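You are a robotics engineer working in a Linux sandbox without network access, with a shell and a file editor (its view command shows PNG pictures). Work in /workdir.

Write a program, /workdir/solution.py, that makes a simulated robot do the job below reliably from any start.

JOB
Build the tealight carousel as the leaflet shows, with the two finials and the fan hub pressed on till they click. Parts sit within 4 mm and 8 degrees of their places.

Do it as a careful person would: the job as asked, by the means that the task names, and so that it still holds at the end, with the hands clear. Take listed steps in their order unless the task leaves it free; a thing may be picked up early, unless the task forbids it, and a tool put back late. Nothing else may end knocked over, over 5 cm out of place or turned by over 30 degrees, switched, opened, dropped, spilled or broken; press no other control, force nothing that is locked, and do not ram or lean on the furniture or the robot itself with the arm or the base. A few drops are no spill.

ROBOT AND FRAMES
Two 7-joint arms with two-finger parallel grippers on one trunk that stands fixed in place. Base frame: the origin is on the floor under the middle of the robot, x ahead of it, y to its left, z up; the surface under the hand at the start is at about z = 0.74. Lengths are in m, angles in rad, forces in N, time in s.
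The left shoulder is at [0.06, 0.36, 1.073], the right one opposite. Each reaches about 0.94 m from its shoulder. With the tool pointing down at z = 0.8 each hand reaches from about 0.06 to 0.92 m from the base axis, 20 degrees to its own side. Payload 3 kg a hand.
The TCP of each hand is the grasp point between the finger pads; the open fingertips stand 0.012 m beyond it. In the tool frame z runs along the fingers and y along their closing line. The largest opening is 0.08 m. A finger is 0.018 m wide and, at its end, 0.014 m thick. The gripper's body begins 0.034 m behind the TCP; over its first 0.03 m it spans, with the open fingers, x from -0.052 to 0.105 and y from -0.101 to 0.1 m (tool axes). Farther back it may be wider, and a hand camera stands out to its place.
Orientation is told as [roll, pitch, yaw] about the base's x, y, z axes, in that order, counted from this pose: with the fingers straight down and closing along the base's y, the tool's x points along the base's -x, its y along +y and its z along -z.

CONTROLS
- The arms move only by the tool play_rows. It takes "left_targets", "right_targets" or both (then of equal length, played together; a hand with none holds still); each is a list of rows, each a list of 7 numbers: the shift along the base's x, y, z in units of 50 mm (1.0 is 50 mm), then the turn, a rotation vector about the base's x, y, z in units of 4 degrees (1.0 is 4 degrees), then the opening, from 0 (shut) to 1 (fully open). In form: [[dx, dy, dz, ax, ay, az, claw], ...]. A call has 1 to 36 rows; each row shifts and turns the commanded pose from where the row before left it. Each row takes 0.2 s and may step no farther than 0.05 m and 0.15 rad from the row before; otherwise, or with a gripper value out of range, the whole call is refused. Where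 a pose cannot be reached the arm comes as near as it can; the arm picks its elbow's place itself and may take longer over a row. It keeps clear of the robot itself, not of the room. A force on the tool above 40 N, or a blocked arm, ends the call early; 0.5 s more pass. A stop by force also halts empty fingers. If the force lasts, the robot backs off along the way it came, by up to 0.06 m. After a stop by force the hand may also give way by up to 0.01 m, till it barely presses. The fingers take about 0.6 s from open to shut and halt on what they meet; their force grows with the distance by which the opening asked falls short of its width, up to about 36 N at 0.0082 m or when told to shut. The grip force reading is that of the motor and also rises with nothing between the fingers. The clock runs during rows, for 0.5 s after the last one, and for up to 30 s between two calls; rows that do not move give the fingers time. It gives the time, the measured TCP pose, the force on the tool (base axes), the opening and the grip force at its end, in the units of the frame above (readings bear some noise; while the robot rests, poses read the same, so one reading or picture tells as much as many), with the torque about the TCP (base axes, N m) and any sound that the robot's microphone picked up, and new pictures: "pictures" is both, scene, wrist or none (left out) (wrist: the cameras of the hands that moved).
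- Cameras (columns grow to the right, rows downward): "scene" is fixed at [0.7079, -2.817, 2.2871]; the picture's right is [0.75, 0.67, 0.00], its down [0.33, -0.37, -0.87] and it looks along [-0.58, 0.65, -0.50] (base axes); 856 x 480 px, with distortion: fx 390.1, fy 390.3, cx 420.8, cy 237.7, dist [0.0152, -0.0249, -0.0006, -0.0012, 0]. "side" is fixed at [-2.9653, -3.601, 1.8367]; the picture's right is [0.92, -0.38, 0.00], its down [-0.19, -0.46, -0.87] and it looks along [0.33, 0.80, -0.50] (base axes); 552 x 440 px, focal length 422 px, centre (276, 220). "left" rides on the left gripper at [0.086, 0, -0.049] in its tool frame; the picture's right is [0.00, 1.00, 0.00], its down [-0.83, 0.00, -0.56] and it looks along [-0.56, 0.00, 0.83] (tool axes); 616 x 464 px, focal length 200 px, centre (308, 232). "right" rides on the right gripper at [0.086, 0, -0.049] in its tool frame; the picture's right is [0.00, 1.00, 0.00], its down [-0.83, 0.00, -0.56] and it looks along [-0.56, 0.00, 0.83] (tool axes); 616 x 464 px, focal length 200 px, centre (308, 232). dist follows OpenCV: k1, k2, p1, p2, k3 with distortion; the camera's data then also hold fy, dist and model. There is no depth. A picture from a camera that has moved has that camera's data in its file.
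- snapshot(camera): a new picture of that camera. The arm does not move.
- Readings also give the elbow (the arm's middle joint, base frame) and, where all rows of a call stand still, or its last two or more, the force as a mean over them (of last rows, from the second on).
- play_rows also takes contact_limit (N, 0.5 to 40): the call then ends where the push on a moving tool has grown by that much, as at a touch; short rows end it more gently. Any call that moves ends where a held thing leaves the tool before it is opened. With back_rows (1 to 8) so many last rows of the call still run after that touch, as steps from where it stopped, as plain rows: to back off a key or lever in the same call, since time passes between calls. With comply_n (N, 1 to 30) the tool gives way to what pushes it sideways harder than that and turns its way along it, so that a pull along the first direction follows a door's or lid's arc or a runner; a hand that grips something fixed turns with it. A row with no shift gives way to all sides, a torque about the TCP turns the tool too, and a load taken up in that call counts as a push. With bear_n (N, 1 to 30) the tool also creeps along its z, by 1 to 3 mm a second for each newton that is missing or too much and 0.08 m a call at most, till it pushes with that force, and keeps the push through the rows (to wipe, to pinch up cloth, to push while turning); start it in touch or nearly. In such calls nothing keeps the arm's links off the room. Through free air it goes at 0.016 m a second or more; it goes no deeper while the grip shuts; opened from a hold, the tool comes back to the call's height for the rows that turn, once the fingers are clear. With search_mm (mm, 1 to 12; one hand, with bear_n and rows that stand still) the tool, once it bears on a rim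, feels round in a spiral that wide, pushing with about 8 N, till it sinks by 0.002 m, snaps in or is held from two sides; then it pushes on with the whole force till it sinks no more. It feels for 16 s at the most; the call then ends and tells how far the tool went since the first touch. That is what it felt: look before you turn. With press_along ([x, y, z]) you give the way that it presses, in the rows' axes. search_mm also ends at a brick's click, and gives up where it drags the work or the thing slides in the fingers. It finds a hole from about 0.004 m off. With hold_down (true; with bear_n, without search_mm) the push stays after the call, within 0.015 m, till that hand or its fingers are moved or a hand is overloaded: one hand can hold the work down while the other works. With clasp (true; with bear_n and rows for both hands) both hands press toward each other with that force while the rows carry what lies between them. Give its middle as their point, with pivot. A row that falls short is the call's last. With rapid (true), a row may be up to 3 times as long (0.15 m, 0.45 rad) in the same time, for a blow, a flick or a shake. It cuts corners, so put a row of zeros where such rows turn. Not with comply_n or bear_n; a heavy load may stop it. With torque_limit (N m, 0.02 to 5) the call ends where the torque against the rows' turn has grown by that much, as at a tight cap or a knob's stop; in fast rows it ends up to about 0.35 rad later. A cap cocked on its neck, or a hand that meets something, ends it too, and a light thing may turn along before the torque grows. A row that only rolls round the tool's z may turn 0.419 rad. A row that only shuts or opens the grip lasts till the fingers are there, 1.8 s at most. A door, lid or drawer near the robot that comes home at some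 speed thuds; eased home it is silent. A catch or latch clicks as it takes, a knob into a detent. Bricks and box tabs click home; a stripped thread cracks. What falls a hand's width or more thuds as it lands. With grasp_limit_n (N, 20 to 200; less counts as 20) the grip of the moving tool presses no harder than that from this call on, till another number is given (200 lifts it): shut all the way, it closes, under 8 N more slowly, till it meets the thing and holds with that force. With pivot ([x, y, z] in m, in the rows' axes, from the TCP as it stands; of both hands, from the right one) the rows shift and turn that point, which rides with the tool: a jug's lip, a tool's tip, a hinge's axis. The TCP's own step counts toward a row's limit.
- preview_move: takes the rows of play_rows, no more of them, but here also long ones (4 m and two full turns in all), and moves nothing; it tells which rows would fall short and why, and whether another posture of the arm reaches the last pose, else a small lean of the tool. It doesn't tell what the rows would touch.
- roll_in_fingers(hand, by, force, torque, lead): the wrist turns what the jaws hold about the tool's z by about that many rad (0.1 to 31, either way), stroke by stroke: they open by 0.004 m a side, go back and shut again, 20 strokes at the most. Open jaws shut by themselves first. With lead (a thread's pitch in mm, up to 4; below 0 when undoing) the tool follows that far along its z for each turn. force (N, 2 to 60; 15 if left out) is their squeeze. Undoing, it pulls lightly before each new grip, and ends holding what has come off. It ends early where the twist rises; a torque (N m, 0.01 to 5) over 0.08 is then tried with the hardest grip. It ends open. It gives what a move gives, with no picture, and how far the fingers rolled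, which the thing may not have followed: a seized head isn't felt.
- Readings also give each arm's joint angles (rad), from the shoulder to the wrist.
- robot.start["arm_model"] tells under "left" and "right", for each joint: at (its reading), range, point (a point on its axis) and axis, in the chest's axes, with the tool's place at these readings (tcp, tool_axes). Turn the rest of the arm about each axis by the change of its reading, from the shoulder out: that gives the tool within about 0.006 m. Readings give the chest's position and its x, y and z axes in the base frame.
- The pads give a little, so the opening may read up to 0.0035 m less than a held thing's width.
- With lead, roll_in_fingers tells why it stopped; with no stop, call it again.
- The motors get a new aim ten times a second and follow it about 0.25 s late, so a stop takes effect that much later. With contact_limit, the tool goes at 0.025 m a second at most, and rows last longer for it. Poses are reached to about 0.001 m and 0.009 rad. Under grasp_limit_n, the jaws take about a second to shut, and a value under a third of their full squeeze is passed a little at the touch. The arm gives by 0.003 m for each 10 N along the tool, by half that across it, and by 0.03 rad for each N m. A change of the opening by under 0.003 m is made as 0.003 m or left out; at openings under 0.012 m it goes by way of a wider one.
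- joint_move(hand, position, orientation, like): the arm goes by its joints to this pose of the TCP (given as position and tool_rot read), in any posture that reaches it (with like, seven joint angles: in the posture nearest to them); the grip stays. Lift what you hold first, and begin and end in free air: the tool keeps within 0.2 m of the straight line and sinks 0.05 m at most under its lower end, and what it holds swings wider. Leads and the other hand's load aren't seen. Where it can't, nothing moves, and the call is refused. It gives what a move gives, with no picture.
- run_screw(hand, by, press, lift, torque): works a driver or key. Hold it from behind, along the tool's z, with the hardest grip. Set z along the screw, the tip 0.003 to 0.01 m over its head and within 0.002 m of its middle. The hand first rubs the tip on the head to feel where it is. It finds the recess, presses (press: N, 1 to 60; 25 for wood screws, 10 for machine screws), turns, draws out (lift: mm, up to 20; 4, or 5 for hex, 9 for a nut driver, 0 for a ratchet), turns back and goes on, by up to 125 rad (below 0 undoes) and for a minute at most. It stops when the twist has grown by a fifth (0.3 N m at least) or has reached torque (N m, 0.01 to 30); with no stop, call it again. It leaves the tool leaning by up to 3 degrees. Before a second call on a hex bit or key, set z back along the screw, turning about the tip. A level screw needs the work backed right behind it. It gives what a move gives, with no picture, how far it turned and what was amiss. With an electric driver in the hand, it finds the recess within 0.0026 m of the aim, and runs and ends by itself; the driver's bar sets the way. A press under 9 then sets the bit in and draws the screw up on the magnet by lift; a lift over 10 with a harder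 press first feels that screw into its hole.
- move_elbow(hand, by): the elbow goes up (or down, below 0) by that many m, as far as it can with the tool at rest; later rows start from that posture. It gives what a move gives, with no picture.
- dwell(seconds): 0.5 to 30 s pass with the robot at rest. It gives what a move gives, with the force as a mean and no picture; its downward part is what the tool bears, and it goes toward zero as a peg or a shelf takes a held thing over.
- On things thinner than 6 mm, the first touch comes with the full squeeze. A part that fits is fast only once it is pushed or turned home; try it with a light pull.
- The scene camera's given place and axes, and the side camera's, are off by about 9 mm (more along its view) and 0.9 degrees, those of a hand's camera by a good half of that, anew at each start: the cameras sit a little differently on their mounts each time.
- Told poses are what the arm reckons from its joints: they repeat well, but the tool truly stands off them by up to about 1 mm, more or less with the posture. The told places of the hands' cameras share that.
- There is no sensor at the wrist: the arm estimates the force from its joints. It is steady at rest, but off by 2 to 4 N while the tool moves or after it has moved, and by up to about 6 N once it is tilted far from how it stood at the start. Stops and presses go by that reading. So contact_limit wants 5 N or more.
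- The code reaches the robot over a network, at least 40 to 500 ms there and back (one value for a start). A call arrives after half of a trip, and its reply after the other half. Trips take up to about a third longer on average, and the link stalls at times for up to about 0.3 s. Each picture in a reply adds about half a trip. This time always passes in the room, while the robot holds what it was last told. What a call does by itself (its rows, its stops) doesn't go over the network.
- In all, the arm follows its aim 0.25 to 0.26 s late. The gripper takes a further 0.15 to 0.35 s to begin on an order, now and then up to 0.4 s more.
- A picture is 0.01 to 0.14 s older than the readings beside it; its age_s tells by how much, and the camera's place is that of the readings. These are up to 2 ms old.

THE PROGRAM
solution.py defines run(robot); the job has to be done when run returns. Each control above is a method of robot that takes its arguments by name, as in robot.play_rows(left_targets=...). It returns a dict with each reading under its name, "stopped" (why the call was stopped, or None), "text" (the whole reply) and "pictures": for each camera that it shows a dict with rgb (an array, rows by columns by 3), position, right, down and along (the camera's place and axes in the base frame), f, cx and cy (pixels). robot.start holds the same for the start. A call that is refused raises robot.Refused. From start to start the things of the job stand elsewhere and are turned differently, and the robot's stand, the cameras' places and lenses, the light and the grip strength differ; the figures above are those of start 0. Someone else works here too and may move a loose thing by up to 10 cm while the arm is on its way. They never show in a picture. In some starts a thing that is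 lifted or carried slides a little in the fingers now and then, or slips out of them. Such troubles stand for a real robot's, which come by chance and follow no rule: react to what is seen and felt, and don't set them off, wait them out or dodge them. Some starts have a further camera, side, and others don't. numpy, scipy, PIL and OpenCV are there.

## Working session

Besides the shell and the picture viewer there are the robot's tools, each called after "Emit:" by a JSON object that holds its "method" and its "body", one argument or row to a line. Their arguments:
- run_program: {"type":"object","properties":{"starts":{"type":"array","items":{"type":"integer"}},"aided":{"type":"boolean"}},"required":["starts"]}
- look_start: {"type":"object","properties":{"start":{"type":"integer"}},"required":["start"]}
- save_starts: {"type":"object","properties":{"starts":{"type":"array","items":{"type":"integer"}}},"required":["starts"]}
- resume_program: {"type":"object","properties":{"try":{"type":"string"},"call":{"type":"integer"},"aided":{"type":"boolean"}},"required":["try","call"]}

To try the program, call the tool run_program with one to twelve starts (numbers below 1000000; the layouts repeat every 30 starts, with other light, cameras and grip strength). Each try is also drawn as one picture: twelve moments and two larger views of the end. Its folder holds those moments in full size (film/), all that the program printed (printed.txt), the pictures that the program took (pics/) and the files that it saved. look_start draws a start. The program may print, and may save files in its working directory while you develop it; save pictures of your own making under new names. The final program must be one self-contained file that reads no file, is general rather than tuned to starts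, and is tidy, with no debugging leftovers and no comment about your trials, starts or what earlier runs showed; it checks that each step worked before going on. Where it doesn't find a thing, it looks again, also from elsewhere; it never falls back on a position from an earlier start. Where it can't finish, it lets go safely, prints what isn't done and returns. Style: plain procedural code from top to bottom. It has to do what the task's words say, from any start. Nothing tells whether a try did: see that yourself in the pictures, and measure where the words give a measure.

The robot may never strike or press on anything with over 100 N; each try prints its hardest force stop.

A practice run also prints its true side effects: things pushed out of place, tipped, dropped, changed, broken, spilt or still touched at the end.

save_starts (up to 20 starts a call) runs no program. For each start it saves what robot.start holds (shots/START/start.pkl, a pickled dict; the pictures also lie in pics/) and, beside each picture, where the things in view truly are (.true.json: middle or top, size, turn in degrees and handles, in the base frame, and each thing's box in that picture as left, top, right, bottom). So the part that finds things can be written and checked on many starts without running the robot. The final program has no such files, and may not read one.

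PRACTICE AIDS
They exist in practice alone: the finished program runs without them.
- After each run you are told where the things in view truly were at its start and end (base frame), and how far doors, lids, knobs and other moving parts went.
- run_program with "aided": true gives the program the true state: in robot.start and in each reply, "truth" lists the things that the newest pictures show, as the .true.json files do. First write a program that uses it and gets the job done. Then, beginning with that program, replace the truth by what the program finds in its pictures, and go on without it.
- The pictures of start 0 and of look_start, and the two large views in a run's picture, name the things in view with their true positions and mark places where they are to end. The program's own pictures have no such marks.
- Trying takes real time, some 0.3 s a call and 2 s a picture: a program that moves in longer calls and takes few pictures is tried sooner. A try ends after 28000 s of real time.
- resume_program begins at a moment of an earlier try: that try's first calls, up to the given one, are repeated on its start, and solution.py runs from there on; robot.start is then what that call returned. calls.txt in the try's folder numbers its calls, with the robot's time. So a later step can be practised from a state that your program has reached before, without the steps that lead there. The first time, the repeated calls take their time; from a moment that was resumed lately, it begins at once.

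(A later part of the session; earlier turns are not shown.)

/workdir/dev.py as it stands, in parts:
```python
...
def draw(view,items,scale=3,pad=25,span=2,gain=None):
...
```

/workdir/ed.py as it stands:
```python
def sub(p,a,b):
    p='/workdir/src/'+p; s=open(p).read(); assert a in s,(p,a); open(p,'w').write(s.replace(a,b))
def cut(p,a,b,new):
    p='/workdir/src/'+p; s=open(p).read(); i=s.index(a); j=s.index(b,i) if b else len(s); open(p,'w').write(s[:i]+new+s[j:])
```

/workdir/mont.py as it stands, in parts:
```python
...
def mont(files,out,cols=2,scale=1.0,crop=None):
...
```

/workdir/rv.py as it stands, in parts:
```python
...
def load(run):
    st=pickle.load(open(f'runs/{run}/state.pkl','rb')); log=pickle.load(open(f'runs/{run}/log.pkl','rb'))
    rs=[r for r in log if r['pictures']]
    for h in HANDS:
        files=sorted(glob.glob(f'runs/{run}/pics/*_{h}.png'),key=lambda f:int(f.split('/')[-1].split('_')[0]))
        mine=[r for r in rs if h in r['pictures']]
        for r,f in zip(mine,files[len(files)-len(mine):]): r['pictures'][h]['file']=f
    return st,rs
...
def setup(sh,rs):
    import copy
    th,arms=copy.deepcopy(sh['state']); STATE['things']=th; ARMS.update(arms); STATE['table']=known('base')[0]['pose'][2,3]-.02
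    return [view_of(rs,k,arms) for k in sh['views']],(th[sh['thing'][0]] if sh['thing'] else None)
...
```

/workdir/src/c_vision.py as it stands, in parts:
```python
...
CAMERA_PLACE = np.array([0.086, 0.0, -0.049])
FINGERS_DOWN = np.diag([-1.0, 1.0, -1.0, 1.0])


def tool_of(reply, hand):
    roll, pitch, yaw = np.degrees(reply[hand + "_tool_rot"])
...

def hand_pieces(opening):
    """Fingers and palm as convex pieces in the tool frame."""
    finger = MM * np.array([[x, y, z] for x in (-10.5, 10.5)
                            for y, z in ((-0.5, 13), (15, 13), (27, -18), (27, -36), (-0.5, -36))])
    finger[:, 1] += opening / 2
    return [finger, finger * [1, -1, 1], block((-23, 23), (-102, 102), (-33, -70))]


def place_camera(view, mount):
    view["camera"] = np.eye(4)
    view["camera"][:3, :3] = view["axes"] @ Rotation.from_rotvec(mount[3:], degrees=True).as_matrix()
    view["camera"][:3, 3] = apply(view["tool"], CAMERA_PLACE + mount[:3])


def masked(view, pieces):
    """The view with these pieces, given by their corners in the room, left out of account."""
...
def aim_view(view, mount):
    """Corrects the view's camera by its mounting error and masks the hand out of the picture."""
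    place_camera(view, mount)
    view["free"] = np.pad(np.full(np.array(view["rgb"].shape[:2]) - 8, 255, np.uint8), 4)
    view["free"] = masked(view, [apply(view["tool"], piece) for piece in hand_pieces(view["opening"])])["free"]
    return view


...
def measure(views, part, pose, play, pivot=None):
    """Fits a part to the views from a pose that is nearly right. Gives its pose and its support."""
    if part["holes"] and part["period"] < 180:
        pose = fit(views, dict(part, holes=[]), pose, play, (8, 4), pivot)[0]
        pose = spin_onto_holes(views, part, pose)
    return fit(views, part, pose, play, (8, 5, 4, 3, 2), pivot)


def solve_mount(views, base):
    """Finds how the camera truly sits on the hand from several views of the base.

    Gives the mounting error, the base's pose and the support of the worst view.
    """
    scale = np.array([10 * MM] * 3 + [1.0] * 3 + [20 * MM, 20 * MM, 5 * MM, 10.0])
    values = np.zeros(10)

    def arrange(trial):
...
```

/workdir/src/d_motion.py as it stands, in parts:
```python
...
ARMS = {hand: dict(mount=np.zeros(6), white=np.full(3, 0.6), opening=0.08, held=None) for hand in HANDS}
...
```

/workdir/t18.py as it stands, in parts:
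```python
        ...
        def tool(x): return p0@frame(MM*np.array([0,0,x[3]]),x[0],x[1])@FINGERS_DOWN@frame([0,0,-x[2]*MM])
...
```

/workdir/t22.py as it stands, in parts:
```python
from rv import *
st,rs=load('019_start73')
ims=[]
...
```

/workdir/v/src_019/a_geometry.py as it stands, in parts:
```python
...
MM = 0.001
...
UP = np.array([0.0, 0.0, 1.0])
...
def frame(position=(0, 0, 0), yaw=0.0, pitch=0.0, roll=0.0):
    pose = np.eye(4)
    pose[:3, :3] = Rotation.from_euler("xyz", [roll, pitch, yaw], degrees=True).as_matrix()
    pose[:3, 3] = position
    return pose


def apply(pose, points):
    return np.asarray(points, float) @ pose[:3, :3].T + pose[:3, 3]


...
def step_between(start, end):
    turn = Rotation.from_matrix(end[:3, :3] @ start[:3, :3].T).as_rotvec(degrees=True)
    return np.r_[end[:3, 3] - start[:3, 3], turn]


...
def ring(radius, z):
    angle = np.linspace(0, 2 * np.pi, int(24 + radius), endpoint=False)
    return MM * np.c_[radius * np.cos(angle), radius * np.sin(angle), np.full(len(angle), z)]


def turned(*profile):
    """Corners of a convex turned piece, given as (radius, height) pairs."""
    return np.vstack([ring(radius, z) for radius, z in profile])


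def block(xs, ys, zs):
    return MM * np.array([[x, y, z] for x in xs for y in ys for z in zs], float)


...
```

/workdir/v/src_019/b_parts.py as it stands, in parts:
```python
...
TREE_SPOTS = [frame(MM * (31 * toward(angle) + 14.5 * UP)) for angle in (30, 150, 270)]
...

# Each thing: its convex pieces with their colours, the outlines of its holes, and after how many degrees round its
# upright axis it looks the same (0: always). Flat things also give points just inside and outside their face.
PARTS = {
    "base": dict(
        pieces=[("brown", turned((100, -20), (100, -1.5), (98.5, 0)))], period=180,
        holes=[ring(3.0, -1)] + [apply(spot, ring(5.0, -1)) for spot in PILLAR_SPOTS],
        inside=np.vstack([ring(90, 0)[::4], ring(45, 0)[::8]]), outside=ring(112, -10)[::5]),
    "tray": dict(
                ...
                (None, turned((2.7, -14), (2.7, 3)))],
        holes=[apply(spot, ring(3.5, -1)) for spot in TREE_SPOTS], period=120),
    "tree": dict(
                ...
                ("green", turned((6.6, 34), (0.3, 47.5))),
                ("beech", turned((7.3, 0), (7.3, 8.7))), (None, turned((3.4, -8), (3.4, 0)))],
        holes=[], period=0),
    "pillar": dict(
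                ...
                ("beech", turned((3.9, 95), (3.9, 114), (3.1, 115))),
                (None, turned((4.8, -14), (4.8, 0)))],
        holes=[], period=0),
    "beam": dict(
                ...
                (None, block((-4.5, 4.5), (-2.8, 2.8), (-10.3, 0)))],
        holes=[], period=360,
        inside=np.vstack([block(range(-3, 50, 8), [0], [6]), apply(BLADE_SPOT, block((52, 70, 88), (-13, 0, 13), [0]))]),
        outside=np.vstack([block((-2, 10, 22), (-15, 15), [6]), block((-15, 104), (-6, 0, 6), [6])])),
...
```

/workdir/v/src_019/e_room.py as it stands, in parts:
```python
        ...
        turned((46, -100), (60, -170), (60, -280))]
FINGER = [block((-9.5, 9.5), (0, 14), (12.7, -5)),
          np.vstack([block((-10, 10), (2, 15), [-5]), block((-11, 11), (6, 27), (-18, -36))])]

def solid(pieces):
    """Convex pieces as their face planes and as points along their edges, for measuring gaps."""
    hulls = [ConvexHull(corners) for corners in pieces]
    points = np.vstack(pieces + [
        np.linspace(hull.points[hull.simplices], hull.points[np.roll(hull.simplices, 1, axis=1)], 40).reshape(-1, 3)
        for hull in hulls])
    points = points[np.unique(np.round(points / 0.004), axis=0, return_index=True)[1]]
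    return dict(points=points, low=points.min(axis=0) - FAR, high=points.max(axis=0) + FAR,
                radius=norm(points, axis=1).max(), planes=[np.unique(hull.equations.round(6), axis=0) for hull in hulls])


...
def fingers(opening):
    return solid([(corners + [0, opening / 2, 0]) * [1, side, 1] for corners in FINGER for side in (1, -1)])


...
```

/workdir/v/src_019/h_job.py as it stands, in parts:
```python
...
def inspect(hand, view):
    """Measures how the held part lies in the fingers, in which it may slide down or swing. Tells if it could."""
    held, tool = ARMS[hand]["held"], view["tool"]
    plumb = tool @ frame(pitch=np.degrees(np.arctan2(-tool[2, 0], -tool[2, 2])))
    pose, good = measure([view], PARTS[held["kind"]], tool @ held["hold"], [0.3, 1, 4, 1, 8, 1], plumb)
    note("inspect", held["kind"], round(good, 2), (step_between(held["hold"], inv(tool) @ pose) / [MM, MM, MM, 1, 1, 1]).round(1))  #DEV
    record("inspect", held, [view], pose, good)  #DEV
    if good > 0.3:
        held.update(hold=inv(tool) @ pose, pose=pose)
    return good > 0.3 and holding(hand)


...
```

View /workdir/v/r.png

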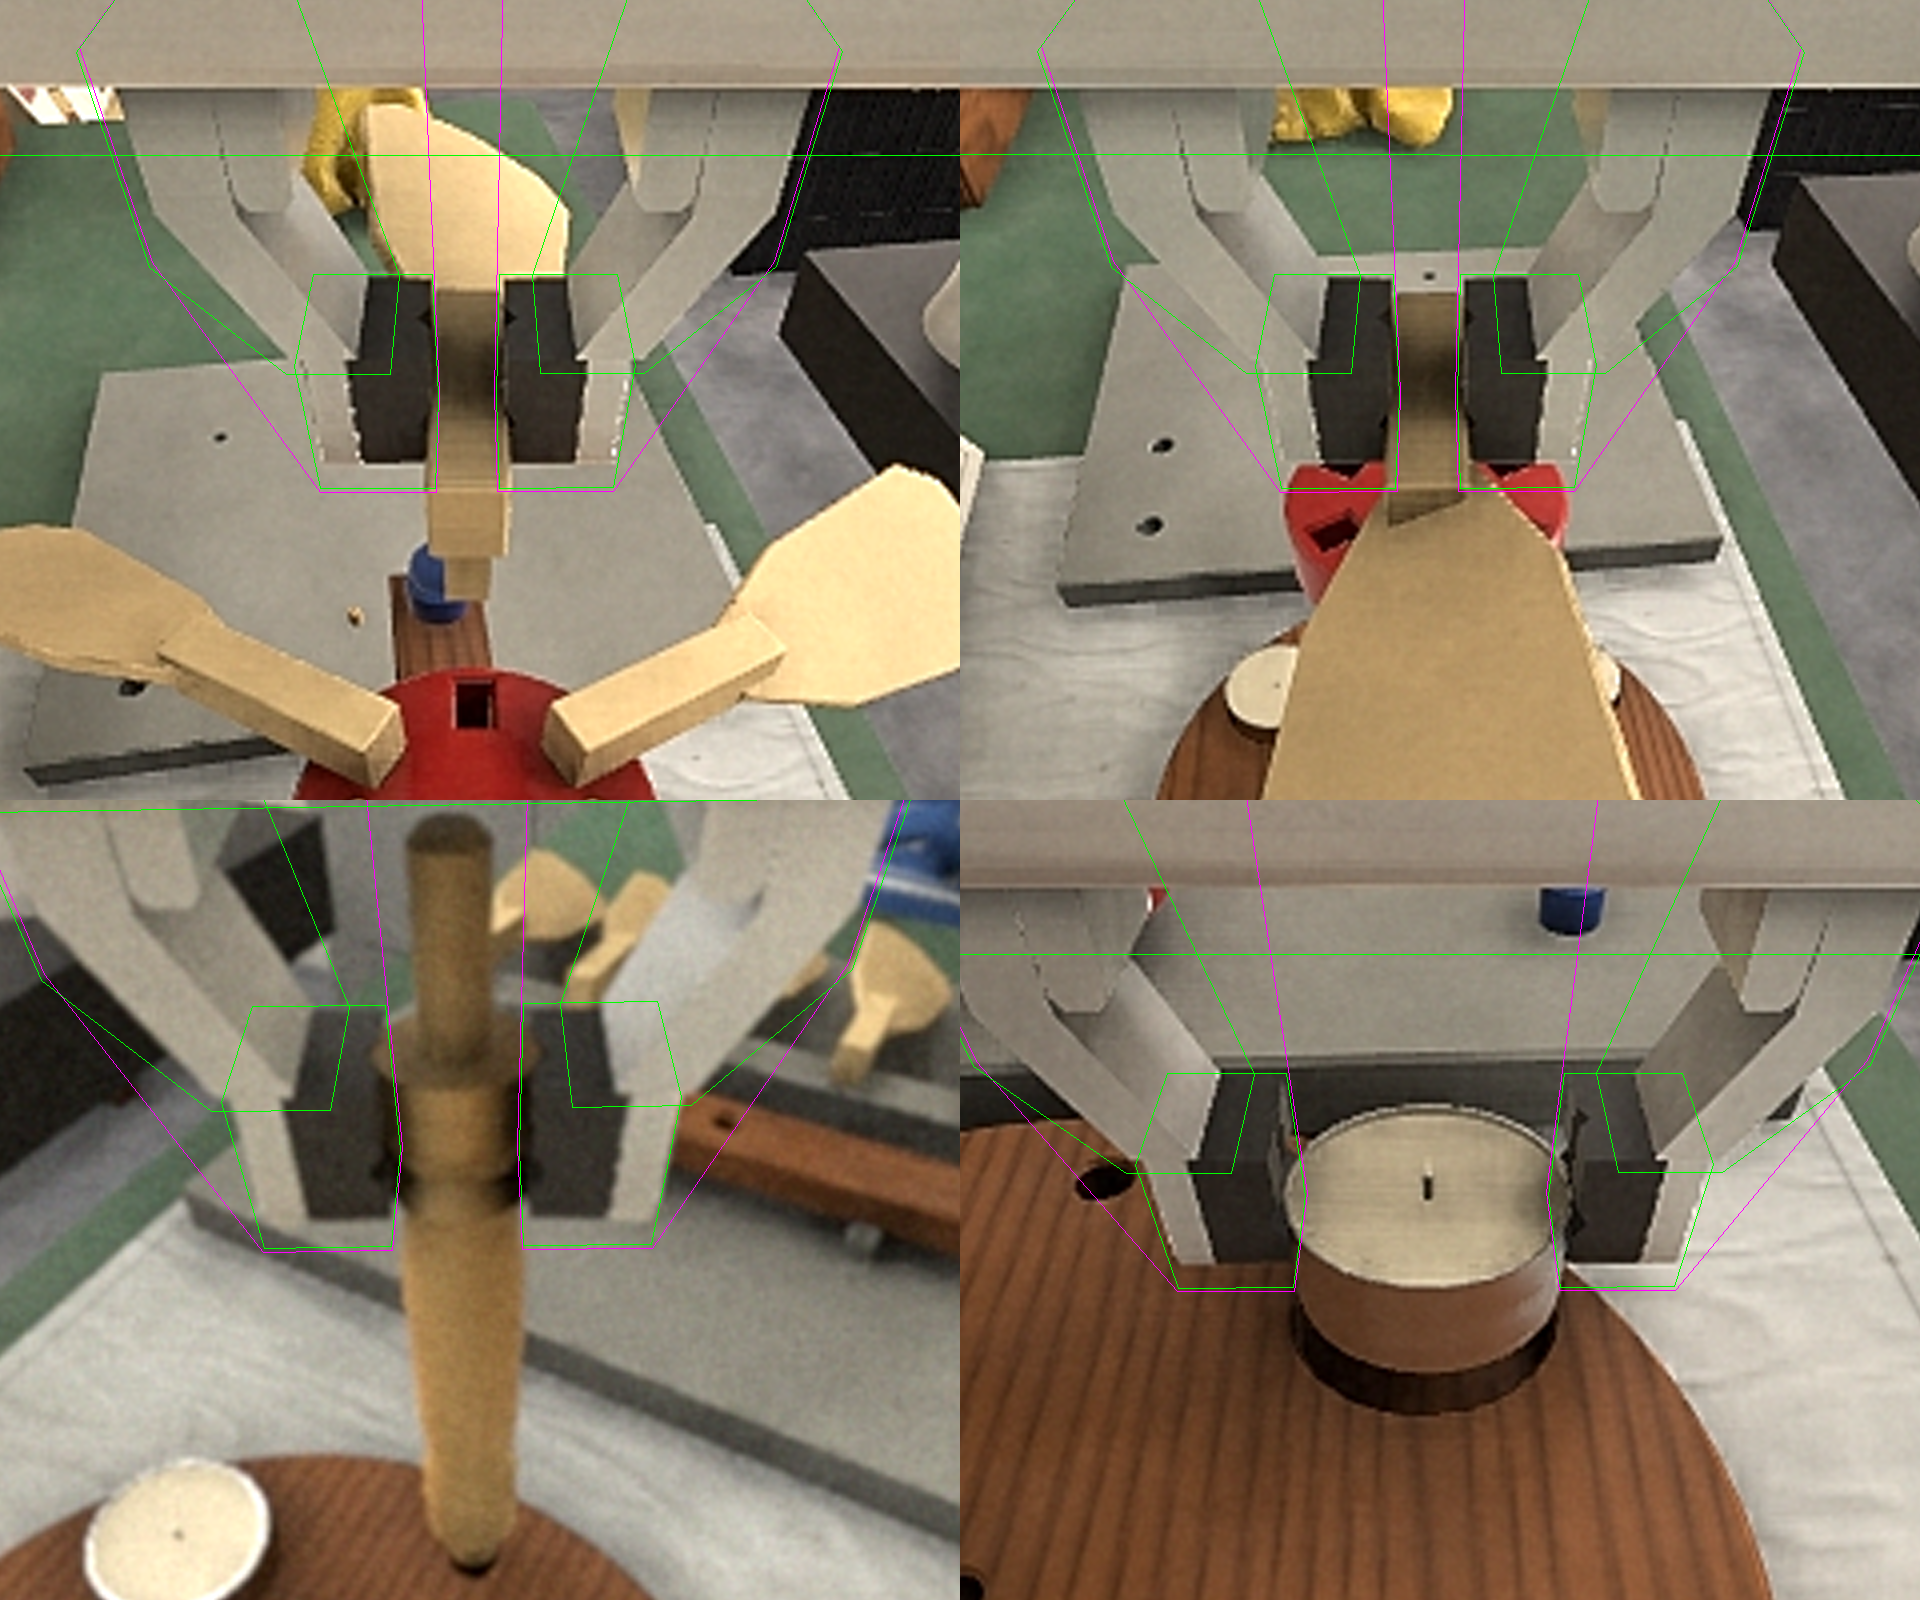

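```bash
cd /workdir && python3 - <<'E'
import glob,pickle,numpy as np,collections
D=collections.defaultdict(list)
for f in sorted(glob.glob('runs/01[89]_*/state.pkl')):
    st=pickle.load(open(f,'rb'))
    for sh in st['shots']:
        th=sh['state'][0][sh['thing'][0]] if sh['thing'] else None
        D[sh['tag'],sh['kind'],bool(th and th['host'])].append((sh['good'],f[5:16],sh['call']))
for k,v in sorted(D.items()):
    g=np.array([x[0] for x in v]); print(k,len(g),np.percentile(g,[0,2,10,50,90]).round(2),[(round(a,2),b[-2:],c) for a,b,c in sorted(v)[:4]])
E
```

```text
('inspect', 'beam', False) 62 [0.66 0.73 0.75 0.82 0.89] [(np.float64(0.66), '71', 594), (np.float64(0.73), '70', 491), (np.float64(0.74), '70', 520), (np.float64(0.74), '70', 518)]
('inspect', 'finial', False) 68 [0.77 0.78 0.81 0.88 0.92] [(np.float64(0.77), '66', 405), (np.float64(0.78), '76', 441), (np.float64(0.78), '77', 360), (np.float64(0.79), '68', 359)]
('inspect', 'hub', False) 34 [0.76 0.77 0.81 0.83 0.89] [(np.float64(0.76), '73', 433), (np.float64(0.77), '81', 434), (np.float64(0.79), '73', 431), (np.float64(0.81), '83', 437)]
('inspect', 'pillar', False) 77 [0.51 0.59 0.72 0.83 0.93] [(np.float64(0.51), '82', 343), (np.float64(0.58), '82', 345), (np.float64(0.6), '82', 391), (np.float64(0.64), '82', 389)]
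('inspect', 'tealight', False) 164 [0.44 0.53 0.66 0.77 0.87] [(np.float64(0.44), '66', 171), (np.float64(0.47), '83', 151), (np.float64(0.52), '70', 160), (np.float64(0.53), '82', 191)]
('inspect', 'tree', False) 108 [0.61 0.65 0.68 0.75 0.82] [(np.float64(0.61), '63', 233), (np.float64(0.62), '63', 235), (np.float64(0.65), '70', 296), (np.float64(0.65), '68', 257)]
('inspect', 'turntable', False) 39 [0.44 0.77 0.89 0.92 0.97] [(np.float64(0.44), '67', 208), (np.float64(0.87), '73', 209), (np.float64(0.87), '75', 181), (np.float64(0.88), '70', 221)]
('inspect', 'vane', False) 210 [0.4  0.67 0.8  0.93 0.97] [(np.float64(0.4), '83', 582), (np.float64(0.51), '75', 555), (np.float64(0.61), '83', 584), (np.float64(0.65), '73', 603)]
('locate', 'base', False) 415 [0.   0.   0.06 0.87 0.96] [(np.float64(0.0), '66', 869), (np.float64(0.0), '66', 883), (np.float64(0.0), '66', 897), (np.float64(0.0), '66', 911)]
('locate', 'beam', False) 55 [0.   0.1  0.35 0.62 0.87] [(np.float64(0.0), '66', 946), (np.float64(0.09), '70', 1393), (np.float64(0.12), '68', 732), (np.float64(0.15), '66', 827)]
('locate', 'beam', True) 44 [0.08 0.09 0.21 0.66 0.87] [(np.float64(0.08), '71', 1001), (np.float64(0.09), '70', 1110), (np.float64(0.12), '66', 773), (np.float64(0.16), '65', 1027)]
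('locate', 'finial', False) 71 [0.   0.02 0.34 0.79 0.9 ] [(np.float64(0.0), '66', 813), (np.float64(0.0), '68', 891), (np.float64(0.05), '71', 1107), (np.float64(0.07), '65', 1139)]
('locate', 'finial', True) 52 [0.   0.   0.04 0.69 0.9 ] [(np.float64(0.0), '65', 1027), (np.float64(0.0), '68', 719), (np.float64(0.0), '70', 905), (np.float64(0.0), '71', 988)]
('locate', 'hub', False) 22 [0.03 0.29 0.73 0.92 0.96] [(np.float64(0.03), '68', 732), (np.float64(0.65), '70', 425), (np.float64(0.72), '70', 398), (np.float64(0.8), '67', 442)]
('locate', 'hub', True) 240 [0.24 0.36 0.56 0.85 0.92] [(np.float64(0.24), '70', 855), (np.float64(0.28), '68', 613), (np.float64(0.32), '71', 909), (np.float64(0.34), '65', 743)]
('locate', 'pillar', False) 105 [0.   0.   0.06 0.78 0.93] [(np.float64(0.0), '65', 1153), (np.float64(0.0), '68', 784), (np.float64(0.0), '68', 891), (np.float64(0.0), '68', 905)]
('locate', 'pillar', True) 192 [0.06 0.1  0.6  0.87 0.93] [(np.float64(0.06), '68', 696), (np.float64(0.07), '71', 1001), (np.float64(0.08), '71', 939), (np.float64(0.1), '65', 1027)]
('locate', 'rack', False) 101 [0.31 0.33 0.42 0.74 0.9 ] [(np.float64(0.31), '66', 786), (np.float64(0.33), '68', 891), (np.float64(0.33), '70', 1130), (np.float64(0.34), '68', 869)]
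('locate', 'tealight', False) 151 [0.   0.07 0.21 0.76 0.88] [(np.float64(0.0), '68', 742), (np.float64(0.04), '65', 1040), (np.float64(0.04), '68', 961), (np.float64(0.07), '65', 1139)]
('locate', 'tealight', True) 222 [0.   0.01 0.26 0.63 0.76] [(np.float64(0.0), '65', 717), (np.float64(0.0), '65', 1027), (np.float64(0.0), '71', 875), (np.float64(0.0), '66', 620)]
('locate', 'tray', False) 126 [0.01 0.16 0.38 0.75 0.9 ] [(np.float64(0.01), '68', 905), (np.float64(0.04), '68', 891), (np.float64(0.16), '68', 732), (np.float64(0.17), '68', 869)]
('locate', 'tree', False) 120 [0.   0.01 0.06 0.74 0.9 ] [(np.float64(0.0), '65', 1082), (np.float64(0.0), '68', 891), (np.float64(0.01), '68', 732), (np.float64(0.01), '68', 891)]
('locate', 'tree', True) 140 [0.02 0.06 0.45 0.71 0.86] [(np.float64(0.02), '68', 719), (np.float64(0.06), '68', 732), (np.float64(0.06), '66', 646), (np.float64(0.06), '66', 646)]
('locate', 'turntable', False) 29 [0.08 0.26 0.69 0.95 0.98] [(np.float64(0.08), '70', 1324), (np.float64(0.39), '66', 1016), (np.float64(0.65), '70', 1271), (np.float64(0.7), '66', 1044)]
('locate', 'turntable', True) 199 [0.05 0.43 0.7  0.87 0.95] [(np.float64(0.05), '68', 742), (np.float64(0.23), '66', 646), (np.float64(0.24), '68', 891), (np.float64(0.4), '68', 732)]
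('locate', 'vane', False) 189 [0.   0.01 0.75 0.95 0.99] [(np.float64(0.0), '67', 644), (np.float64(0.0), '67', 670), (np.float64(0.0), '70', 1023), (np.float64(0.0), '70', 894)]
('locate', 'vane', True) 171 [0.09 0.53 0.81 0.89 0.95] [(np.float64(0.09), '68', 585), (np.float64(0.27), '68', 585), (np.float64(0.38), '73', 611), (np.float64(0.46), '65', 771)]
('pin', 'finial', False) 68 [0.62 0.63 0.68 0.77 0.84] [(np.float64(0.62), '75', 383), (np.float64(0.62), '77', 382), (np.float64(0.63), '81', 410), (np.float64(0.64), '70', 629)]
('pin', 'hub', False) 34 [0.64 0.66 0.69 0.76 0.87] [(np.float64(0.64), '63', 434), (np.float64(0.67), '77', 406), (np.float64(0.69), '81', 432), (np.float64(0.69), '70', 677)]
('search', 'base', False) 251 [0. 0. 0. 0. 0.] [(0, '62', 109), (0, '62', 121), (0, '62', 223), (0, '62', 236)]
('survey', 'rack', False) 19 [0. 0. 0. 0. 0.] [(0, '62', 65), (0, '63', 65), (0, '65', 65), (0, '66', 65)]
('survey', 'tray', False) 19 [0. 0. 0. 0. 0.] [(0, '62', 30), (0, '63', 30), (0, '65', 30), (0, '66', 30)]
```

```bash
cd /workdir && python3 - <<'E'
from ed import *
# one finger model for masking and for keeping clear
cut('c_vision.py','def hand_pieces(opening):','def place_camera','''def finger_pieces(opening):
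    return [(corners + [0, opening / 2, 0]) * [1, side, 1] for corners in FINGER for side in (1, -1)]


''')
sub('c_vision.py','''    view["free"] = masked(view, [apply(view["tool"], piece) for piece in hand_pieces(view["opening"])])["free"]
''','''    hand = finger_pieces(view["opening"]) + [block((-21, 21), (-102, 102), (-35, -70))]
    view["free"] = masked(view, [apply(view["tool"], piece) for piece in hand])["free"]
''')
sub('c_vision.py','''FINGERS_DOWN = np.diag([-1.0, 1.0, -1.0, 1.0])
''','''FINGERS_DOWN = np.diag([-1.0, 1.0, -1.0, 1.0])
FINGER = [block((-9.5, 9.5), (0, 14), (12.7, -5)),
          np.vstack([block((-10, 10), (6, 15), [-5]), block((-11, 11), (13, 27), (-18, -36))])]
''')
cut('e_room.py','FINGER = [block','\n\ndef solid(','')
sub('e_room.py','solid([(corners + [0, opening / 2, 0]) * [1, side, 1] for corners in FINGER for side in (1, -1)])','solid(finger_pieces(opening))')
# pegs
sub('b_parts.py','''holes=[apply(spot, ring(3.5, -1)) for spot in TREE_SPOTS], period=120),''','''holes=[apply(spot, ring(3.5, -1)) for spot in TREE_SPOTS], period=120, peg="brass"),''')
sub('b_parts.py','''(None, turned((3.4, -8), (3.4, 0)))],
        holes=[], period=0),''','''(None, turned((3.4, -8), (3.4, 0)))],
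        holes=[], period=0, peg="beech"),''')
sub('b_parts.py','''(None, turned((4.8, -14), (4.8, 0)))],
        holes=[], period=0),''','''(None, turned((4.8, -14), (4.8, 0)))],
        holes=[], period=0, peg="beech"),''')
sub('b_parts.py','''        holes=[], period=360,
        inside=np.vstack([block(range(-3''','''        holes=[], period=360, peg="pine",
        inside=np.vstack([block(range(-3''')
sub('b_parts.py','''# Each thing: its convex pieces with their colours, the outlines of its holes, and after how many degrees round its
# upright axis it looks the same (0: always). Flat things also give points just inside and outside their face.''','''# Each thing: its convex pieces with their colours (None: mostly hidden, as a peg in its hole), the outlines of its
# holes, and after how many degrees round its upright axis it looks the same (0: always). Flat things also give points
# just inside and outside their face.''')
s=open('src/b_parts.py').read().rstrip('\n')+'''


def bare(part):
    """The part with its peg in sight."""
    return dict(part, pieces=[(colour or part["peg"], corners) for colour, corners in part["pieces"]])


'''
open('src/b_parts.py','w').write(s)
sub('c_vision.py','''def solve_mount(''','''def best_fit(views, part, starts, play, pivot=None):
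    """Measures a part from the first of these poses and, if that leaves doubt, from the others too."""
    pose, good = measure(views, part, starts[0], play, pivot)
    rivals = [measure(views, part, start, play, pivot) for start in starts[1:] if good < 0.8]
    return max([(pose, good)] + [rival for rival in rivals if rival[1] > good + 0.08], key=lambda result: result[1])


def solve_mount(''')
sub('h_job.py','''    pose, good = measure([view], PARTS[held["kind"]], tool @ held["hold"], [0.3, 1, 4, 1, 8, 1], plumb)
''','''    starts = [plumb @ frame(slide * MM * UP, pitch=swing) @ inv(plumb) @ tool @ held["hold"]
              for slide in (0, 7, 14, -7, -14) for swing in (0, 11, -11, 22, -22)]
    pose, good = best_fit([view], bare(PARTS[held["kind"]]), starts, [0.3, 1, 4, 1, 8, 1], plumb)
''')
E
cat > t23.py <<'E'
# re-run inspects offline with the present code
from rv import *
import copy
VERBOSE=False
runs=sorted(glob.glob('runs/01[89]_*/state.pkl'))[int(sys.argv[1])::2]
out=[]
for f in runs:
    run=f.split('/')[1]; st,rs=load(run)
    for i,sh in enumerate(st['shots']):
        if sh['tag']!='inspect': continue
        views,th=setup(sh,rs); v=views[0]; h=v['hand']; held=ARMS[h]['held']; tool=v['tool']
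        plumb = tool @ frame(pitch=np.degrees(np.arctan2(-tool[2, 0], -tool[2, 2])))
        starts = [plumb @ frame(slide * MM * UP, pitch=swing) @ inv(plumb) @ tool @ held["hold"] for slide in (0, 7, 14, -7, -14) for swing in (0, 11, -11, 22, -22)]
        t=time.time()
        p0,g0=measure([v],bare(PARTS[held['kind']]),starts[0],[0.3,1,4,1,8,1],plumb)
        p1,g1=best_fit([v],bare(PARTS[held['kind']]),starts,[0.3,1,4,1,8,1],plumb)
        d=lambda a,b:(step_between(inv(tool)@a,inv(tool)@b)/[MM,MM,MM,1,1,1])
        out.append((run,i,sh['call'],held['kind'],sh['good'],g0,g1,d(starts[0],sh['pose']),d(starts[0],p0),d(starts[0],p1),time.time()-t,p1))
pickle.dump(out,open(f'v/t23_{sys.argv[1]}.pkl','wb'))
E
(OMP_NUM_THREADS=1 OPENBLAS_NUM_THREADS=1 python3 t23.py 0 & OMP_NUM_THREADS=1 OPENBLAS_NUM_THREADS=1 python3 t23.py 1; wait)
```

```text
(no output)
```

```bash
cd /workdir && ls -la v/t23_* && python3 - <<'E'
import pickle,numpy as np,collections
np.set_printoptions(precision=1,suppress=True,linewidth=170)
O=pickle.load(open('v/t23_0.pkl','rb'))+pickle.load(open('v/t23_1.pkl','rb'))
print(len(O),'time',np.mean([o[10] for o in O]),np.max([o[10] for o in O]))
D=collections.defaultdict(list)
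for o in O: D[o[3]].append(o)
for k,v in D.items():
    print(k,len(v),'old',np.percentile([o[4] for o in v],[0,10,50]).round(2).tolist(),'new',np.percentile([o[5] for o in v],[0,10,50]).round(2).tolist(),'multi',np.percentile([o[6] for o in v],[0,10,50]).round(2).tolist(),'std old',np.std([o[7] for o in v],axis=0),'new',np.std([o[8] for o in v],axis=0))
for o in O:
    if o[6]!=o[5]: print(o[0],o[1],o[2],o[3],'%.2f %.2f %.2f'%o[4:7],o[8],o[9])
E
```

```text
-rw-r--r-- 1 agent agent 189618 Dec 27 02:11 v/t23_0.pkl
-rw-r--r-- 1 agent agent 175164 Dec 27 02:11 v/t23_1.pkl
762 time 0.30592825813243396 1.2200217247009277
tealight 164 old [0.44, 0.66, 0.77] new [0.45, 0.63, 0.77] multi [0.45, 0.67, 0.79] std old [0.5 0.4 0.6 0.6 1.5 0.1] new [0.5 0.4 0.6 0.6 1.5 0.1]
turntable 39 old [0.44, 0.89, 0.92] new [0.33, 0.86, 0.91] multi [0.86, 0.86, 0.92] std old [2.8 0.2 3.4 0.2 1.4 3.6] new [1.3 0.4 1.  0.3 0.7 3.1]
tree 108 old [0.61, 0.68, 0.75] new [0.57, 0.63, 0.72] multi [0.57, 0.66, 0.73] std old [0.5 0.2 1.1 0.4 1.3 0.1] new [0.5 0.3 1.1 0.5 1.2 0.1]
pillar 77 old [0.51, 0.72, 0.83] new [0.46, 0.7, 0.82] multi [0.66, 0.73, 0.86] std old [0.8 0.5 0.9 0.3 0.5 0. ] new [0.9 0.5 0.9 0.3 0.6 0.1]
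beam 62 old [0.66, 0.75, 0.82] new [0.66, 0.78, 0.84] multi [0.66, 0.78, 0.84] std old [0.2 0.2 0.2 0.1 0.1 0.1] new [0.2 0.2 0.2 0.1 0.1 0.1]
finial 68 old [0.77, 0.81, 0.88] new [0.65, 0.75, 0.83] multi [0.68, 0.76, 0.83] std old [0.5 0.3 0.5 0.1 1.8 0. ] new [0.5 0.3 0.5 0.1 1.8 0. ]
hub 34 old [0.76, 0.81, 0.83] new [0.77, 0.8, 0.83] multi [0.77, 0.8, 0.83] std old [0.3 0.3 0.4 0.5 0.4 0.6] new [0.3 0.3 0.4 0.5 0.4 0.6]
vane 210 old [0.4, 0.8, 0.93] new [0.36, 0.83, 0.92] multi [0.67, 0.83, 0.92] std old [0.3 0.3 0.7 0.5 1.1 0.2] new [0.5 0.3 0.8 0.5 1.8 0.3]
018_start62 3 82 tealight 0.68 0.69 0.86 [ 0.3  0.7 -0.4 -0.1  0.1 -0. ] [ 1.6  0.3 -1.4  0.5  0.5  0. ]
018_start65 60 349 tree 0.76 0.69 0.83 [-3.1 -0.3  9.5  0.3 -1.7  0. ] [-0.8  0.   5.8  0.3 -7.1  0.2]
018_start65 62 351 tree 0.71 0.67 0.79 [ 0.2  0.1  0.  -0.2  0.3 -0.1] [ 1.2  0.2 -2.  -0.1 -2.9 -0. ]
018_start65 74 402 tree 0.70 0.63 0.72 [-0.3  0.2 -0.2 -0.3 -0.8 -0.1] [ 0.7  0.1 -1.6 -0.2 -3.3 -0. ]
018_start67 33 208 turntable 0.44 0.44 0.92 [  4.3   0.1  -5.7  -0.7   2.  -16.4] [ 0.3  0.4 18.6 -0.5 -0.  -0.3]
018_start67 41 224 turntable 0.97 0.33 0.98 [ 1.2 -2.  -0.8  1.8  0.6 10.1] [-15.5  -0.3  20.8  -0.4  -7.8  15.3]
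018_start67 105 501 vane 0.74 0.75 0.88 [-0.2 -0.5 -0.3  1.2  0.1  0.3] [-0.1 -0.5 -0.2  1.2  0.6  0.1]
018_start70 3 82 tealight 0.60 0.61 0.83 [-0.7  0.6 -0.8 -0.5 -2.6 -0. ] [ 2.5  0.8 -2.8 -0.2 -0.5 -0. ]
018_start70 18 160 tealight 0.52 0.50 0.62 [ 1.2 -0.8 -1.   0.1  5.8  0.1] [ -0.7   0.   11.   -0.  -19.1   0. ]
018_start70 24 192 tealight 0.70 0.69 0.79 [ 0.3 -0.4  0.5  1.1  0.9 -0. ] [ 1.3  0.6 -0.8 -0.4  0.1 -0. ]
018_start70 175 654 finial 0.90 0.65 0.80 [ 0.1  0.4  0.1 -0.1  0.5  0. ] [ 1.7  0.  -0.8 -0.1  2.1  0. ]
019_start72 21 156 tealight 0.66 0.60 0.74 [-0.2  0.9  0.3 -1.5  0.   0. ] [ 0.4  0.1  0.7  0.   1.6 -0. ]
019_start74 3 82 tealight 0.67 0.66 0.81 [-0.3  0.2 -1.4 -0.8 -1.5 -0. ] [ 2.5  0.3 -2.8 -0.7 -0.1  0.1]
019_start74 5 84 tealight 0.71 0.70 0.79 [ 0.3 -0.8 -0.3  0.5  0.1 -0. ] [ 3.1 -0.5 -1.7  0.9  1.3 -0. ]
019_start74 32 203 tree 0.67 0.69 0.78 [ 0.1 -0.  -1.6 -0.7 -1.  -0.2] [ 1.4 -0.2 -2.8 -0.3 -2.7 -0.1]
019_start74 34 205 tree 0.71 0.70 0.79 [ 0.   0.  -0.2 -0.  -0.4  0. ] [ 2.3 -0.  -2.3  0.2 -3.4  0. ]
019_start74 39 229 tree 0.72 0.67 0.81 [-0.6 -0.2 -0.7  0.4 -2.1  0.1] [ 0.6  0.1 -2.2  0.  -4.8  0. ]
019_start76 17 132 tealight 0.78 0.75 0.85 [ 0.5  0.1  0.3 -0.2  1.8  0. ] [-0.1  0.  -0.5 -0.2 -1.4  0.1]
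019_start79 24 183 tealight 0.65 0.61 0.78 [ 0.4  0.3  0.6 -0.8  1.6 -0. ] [ 0.7 -0.4  0.7  0.5  2.2  0. ]
019_start81 10 110 tealight 0.84 0.80 0.89 [ 0.9  0.3  0.8 -0.2  2.8  0. ] [ 1.6  0.1 -0.9  0.2  0.7  0. ]
019_start81 80 410 finial 0.84 0.76 0.86 [ 0.1 -0.1 -0.1  0.   0.3  0. ] [ 0.9 -0.1 -1.2  0.1 -3.5 -0. ]
019_start81 96 483 vane 0.74 0.74 0.86 [-0.5 -0.4  0.4  2.6  0.9  0.5] [ 0.1  0.1  0.2  0.3  0.3 -0.1]
019_start83 14 130 tealight 0.82 0.71 0.85 [-0.6  0.6 -1.1 -1.2 -2.4 -0. ] [ 1.7  1.1 -2.5 -1.6 -1.5 -0. ]
019_start83 45 284 tree 0.78 0.63 0.89 [0.6 0.6 0.3 0.  1.3 0. ] [ 2.7  0.6 -1.2  0.2 -1.2  0.1]
019_start83 47 286 tree 0.73 0.62 0.75 [ 0.6 -0.   0.1  0.   1.3 -0. ] [ 0.6  0.  -1.5  0.  -4.  -0. ]
019_start83 116 582 vane 0.40 0.36 0.83 [-1.5  0.3  4.  -0.3 -5.8  0.1] [ 2.3  0.2 -1.2  0.1 10.4  0.1]
018_start63 15 131 tealight 0.77 0.68 0.82 [ 0.3  0.2  0.8 -0.5  0.5  0. ] [ 1.7 -0.4 -0.3  0.4  0.8 -0. ]
018_start63 21 152 tealight 0.75 0.73 0.86 [ 0.1 -0.2 -0.1  1.8  0.2 -0.5] [-0.9  0.2  0.8  0.7  0.1 -0.3]
018_start63 51 259 tree 0.70 0.62 0.76 [-0.4  0.5 -0.4 -0.4 -1.2 -0.1] [ 0.7  0.2 -1.4  0.1 -3.   0. ]
018_start63 55 281 tree 0.84 0.79 0.88 [ 0.5  0.3 -0.1  0.6  0.9  0.1] [ 1.1  0.5 -1.2  0.7 -1.9  0.2]
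018_start63 57 283 tree 0.68 0.62 0.73 [-0.1 -0.2 -0.2  0.2 -0.5 -0. ] [ 0.8 -0.2 -1.6  0.4 -3.9  0. ]
018_start66 15 128 tealight 0.66 0.63 0.78 [ 0.7 -0.1  0.5  0.4  2.2 -0. ] [  8.7  -0.3 -13.3   0.2  25.5  -0.1]
018_start66 19 150 tealight 0.68 0.64 0.87 [-0.1 -0.5  1.9  0.9  0.1  0. ] [ 0.2 -0.2  1.9  0.1  0.6 -0. ]
018_start68 36 227 tree 0.80 0.75 0.85 [ 0.7  0.1  0.3 -0.5  1.6 -0.1] [ 1.5  0.  -0.9 -0.3 -0.9 -0.1]
018_start68 44 257 tree 0.65 0.60 0.70 [-0.1 -0.  -0.1  0.2 -0.3  0. ] [ 0.9 -0.5 -1.7  0.8 -3.3  0.1]
018_start71 77 300 tree 0.81 0.73 0.87 [ 0.3 -0.1 -0.6  1.8  0.3  0.5] [ 1.4 -0.2 -1.7  1.9 -1.6  0.6]
018_start71 79 302 tree 0.72 0.67 0.76 [ 0.1 -0.4 -0.   0.5  0.1  0.1] [ 1.  -0.4 -1.5  0.4 -3.   0.1]
018_start71 85 330 tree 0.71 0.60 0.72 [-0.6  0.3 -0.5 -0.4 -2.1 -0.1] [ 0.7 -0.  -2.  -0.1 -4.8 -0. ]
018_start71 95 379 pillar 0.87 0.79 0.87 [ 1.3 -0.2 -0.2  0.3  0.8  0.1] [-0.5 -0.2  3.1  0.3 -0.6  0.1]
019_start80 15 130 tealight 0.79 0.71 0.83 [ 0.6  0.5 -0.4  0.7  1.2 -0. ] [-0.1  0.8 -0.2 -1.1 -0.6 -0. ]
019_start82 9 106 tealight 0.76 0.72 0.81 [ 0.2  0.2 -0.5 -0.4  0.1 -0. ] [ 1.7  0.6 -1.6 -0.5  0.9 -0. ]
019_start82 15 130 tealight 0.82 0.80 0.90 [ 0.7  0.3 -0.5  0.3  2.4 -0. ] [ 0.3  0.2 -1.5  0.5 -0.6 -0.1]
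019_start82 46 319 tree 0.76 0.74 0.84 [ 0.7  0.2  0.3 -0.4  1.8 -0.1] [ 1.7  0.2 -1.5 -0.4 -1.5 -0.2]
019_start82 52 343 pillar 0.51 0.46 0.91 [ 6.8 -0.5 -2.1  0.3  4.4  0.1] [-0.6 -0.7 16.4  0.4 -0.3 -0.1]
019_start82 54 345 pillar 0.58 0.56 0.87 [ 0.7 -1.2 -0.7  0.8  0.5 -0.1] [-4.5 -1.3 10.3  0.8 -4.5  0. ]
019_start82 56 366 pillar 0.69 0.66 0.85 [-0.9  1.7  2.5 -1.  -0.7  0.1] [-3.6  1.7  8.8 -1.  -2.5 -0. ]
019_start82 58 368 pillar 0.73 0.79 0.92 [-1.3 -0.4  3.3  0.1 -1.  -0. ] [-3.  -0.4  6.6  0.2 -2.7 -0. ]
019_start82 60 389 pillar 0.64 0.62 0.90 [ 0.2  0.6 -1.9 -0.3  0.2  0. ] [-3.4  0.6  7.5 -0.3 -2.9 -0. ]
019_start82 62 391 pillar 0.60 0.61 0.91 [ 0.6 -1.2 -0.8  0.8  0.4 -0. ] [-3.6 -1.4  8.5  0.8 -3.9 -0. ]
019_start82 64 409 pillar 0.68 0.72 0.85 [-1.5  1.5  3.2 -1.  -1.1  0. ] [-3.6  1.3  8.3 -0.8 -2.4  0. ]
```

```bash
cd /workdir && python3 - <<'E'
from ed import *
sub('c_vision.py','for start in starts[1:] if good < 0.8]','for start in starts[1:] if good < 0.62]')
sub('c_vision.py','rival[1] > good + 0.08]','rival[1] > good + 0.2]')
E
cat > t24.py <<'E'
from rv import *
O=pickle.load(open('v/t23_0.pkl','rb'))+pickle.load(open('v/t23_1.pkl','rb'))
sel=[o for o in O if (o[0]=='019_start73' and o[1]>=117) or (o[0]=='019_start83' and o[1] in (116,118)) or (o[0]=='018_start65' and o[1]==60) or (o[0]=='019_start83' and o[1]==45) or (o[0]=='018_start67' and o[1]==33)or (o[0]=='019_start82' and o[1]==52) or (o[0]=='019_start75' and o[2]==555)]
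ims=[]
for o in sel:
    st,rs=load(o[0]); sh=st['shots'][o[1]]; views,th=setup(sh,rs)
    print(o[:4],'%.2f %.2f %.2f'%o[4:7],o[7],o[8],o[9])
    im=draw(views[0],[(bare(PARTS[o[3]]),o[11])],380,15); cv2.putText(im,f"{o[0][-2:]} {o[1]}",(3,14),0,0.5,(0,255,0),1); ims.append(im)
mont(ims,'v/r.png',6)
E
python3 t24.py
```

```text
('018_start65', 60, 349, 'tree') 0.76 0.69 0.83 [-3.06 -0.28  9.51  0.29 -1.62  0.06] [-3.08 -0.27  9.48  0.29 -1.69  0.05] [-0.78  0.05  5.82  0.32 -7.07  0.15]
('018_start67', 33, 208, 'turntable') 0.44 0.44 0.92 [  4.06   0.06  -4.91  -0.62   1.81 -16.24] [  4.32   0.05  -5.7   -0.67   1.97 -16.37] [ 0.33  0.42 18.64 -0.53 -0.01 -0.32]
('019_start83', 45, 284, 'tree') 0.78 0.63 0.89 [1.44 0.39 0.86 0.35 3.81 0.08] [0.59 0.64 0.29 0.02 1.32 0.02] [ 2.68  0.56 -1.23  0.15 -1.21  0.08]
('019_start83', 116, 582, 'vane') 0.40 0.36 0.83 [-0.25  0.32  3.23 -0.2  -0.85  0.06] [-1.53  0.28  3.96 -0.29 -5.77  0.09] [ 2.3   0.21 -1.24  0.12 10.39  0.07]
('019_start83', 118, 584, 'vane') 0.61 0.86 0.86 [-0.07 -0.01 -3.23  0.08 -0.09 -0.08] [ 3.21 -0.13 -4.96 -0.03 11.61  0.17] [ 3.21 -0.13 -4.96 -0.03 11.61  0.17]
('019_start73', 117, 580, 'vane') 0.73 0.94 0.94 [-1.11  0.28  0.99 -0.07 -4.01  0.09] [-0.16  0.02  0.62 -0.27 -0.64  1.15] [-0.16  0.02  0.62 -0.27 -0.64  1.15]
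('019_start73', 119, 582, 'vane') 0.80 0.89 0.89 [-1.02 -0.09  1.02  0.06 -3.42 -0.01] [ 0.73 -0.25  0.39 -0.37  3.    0.82] [ 0.73 -0.25  0.39 -0.37  3.    0.82]
('019_start73', 121, 603, 'vane') 0.65 0.93 0.93 [-1.32  0.14  0.65  0.03 -4.3   0.02] [ 2.77 -0.35 -2.   -0.46 10.08  0.51] [ 2.77 -0.35 -2.   -0.46 10.08  0.51]
('019_start73', 123, 605, 'vane') 0.70 0.86 0.86 [-1.21 -0.03  1.17  0.01 -3.5  -0.02] [ 3.82 -0.44 -2.13 -0.49 14.24  0.58] [ 3.82 -0.44 -2.13 -0.49 14.24  0.58]
('019_start75', 116, 555, 'vane') 0.51 0.79 0.79 [-0.39  0.87  2.24 -0.09 -1.6   0.27] [-0.03 -0.43  0.43  0.36 -0.22  0.17] [-0.03 -0.43  0.43  0.36 -0.22  0.17]
('019_start82', 52, 343, 'pillar') 0.51 0.46 0.91 [ 5.64 -0.54  3.35  0.34  3.63  0.05] [ 6.76 -0.5  -2.12  0.34  4.35  0.06] [-0.57 -0.67 16.38  0.37 -0.34 -0.06]
```

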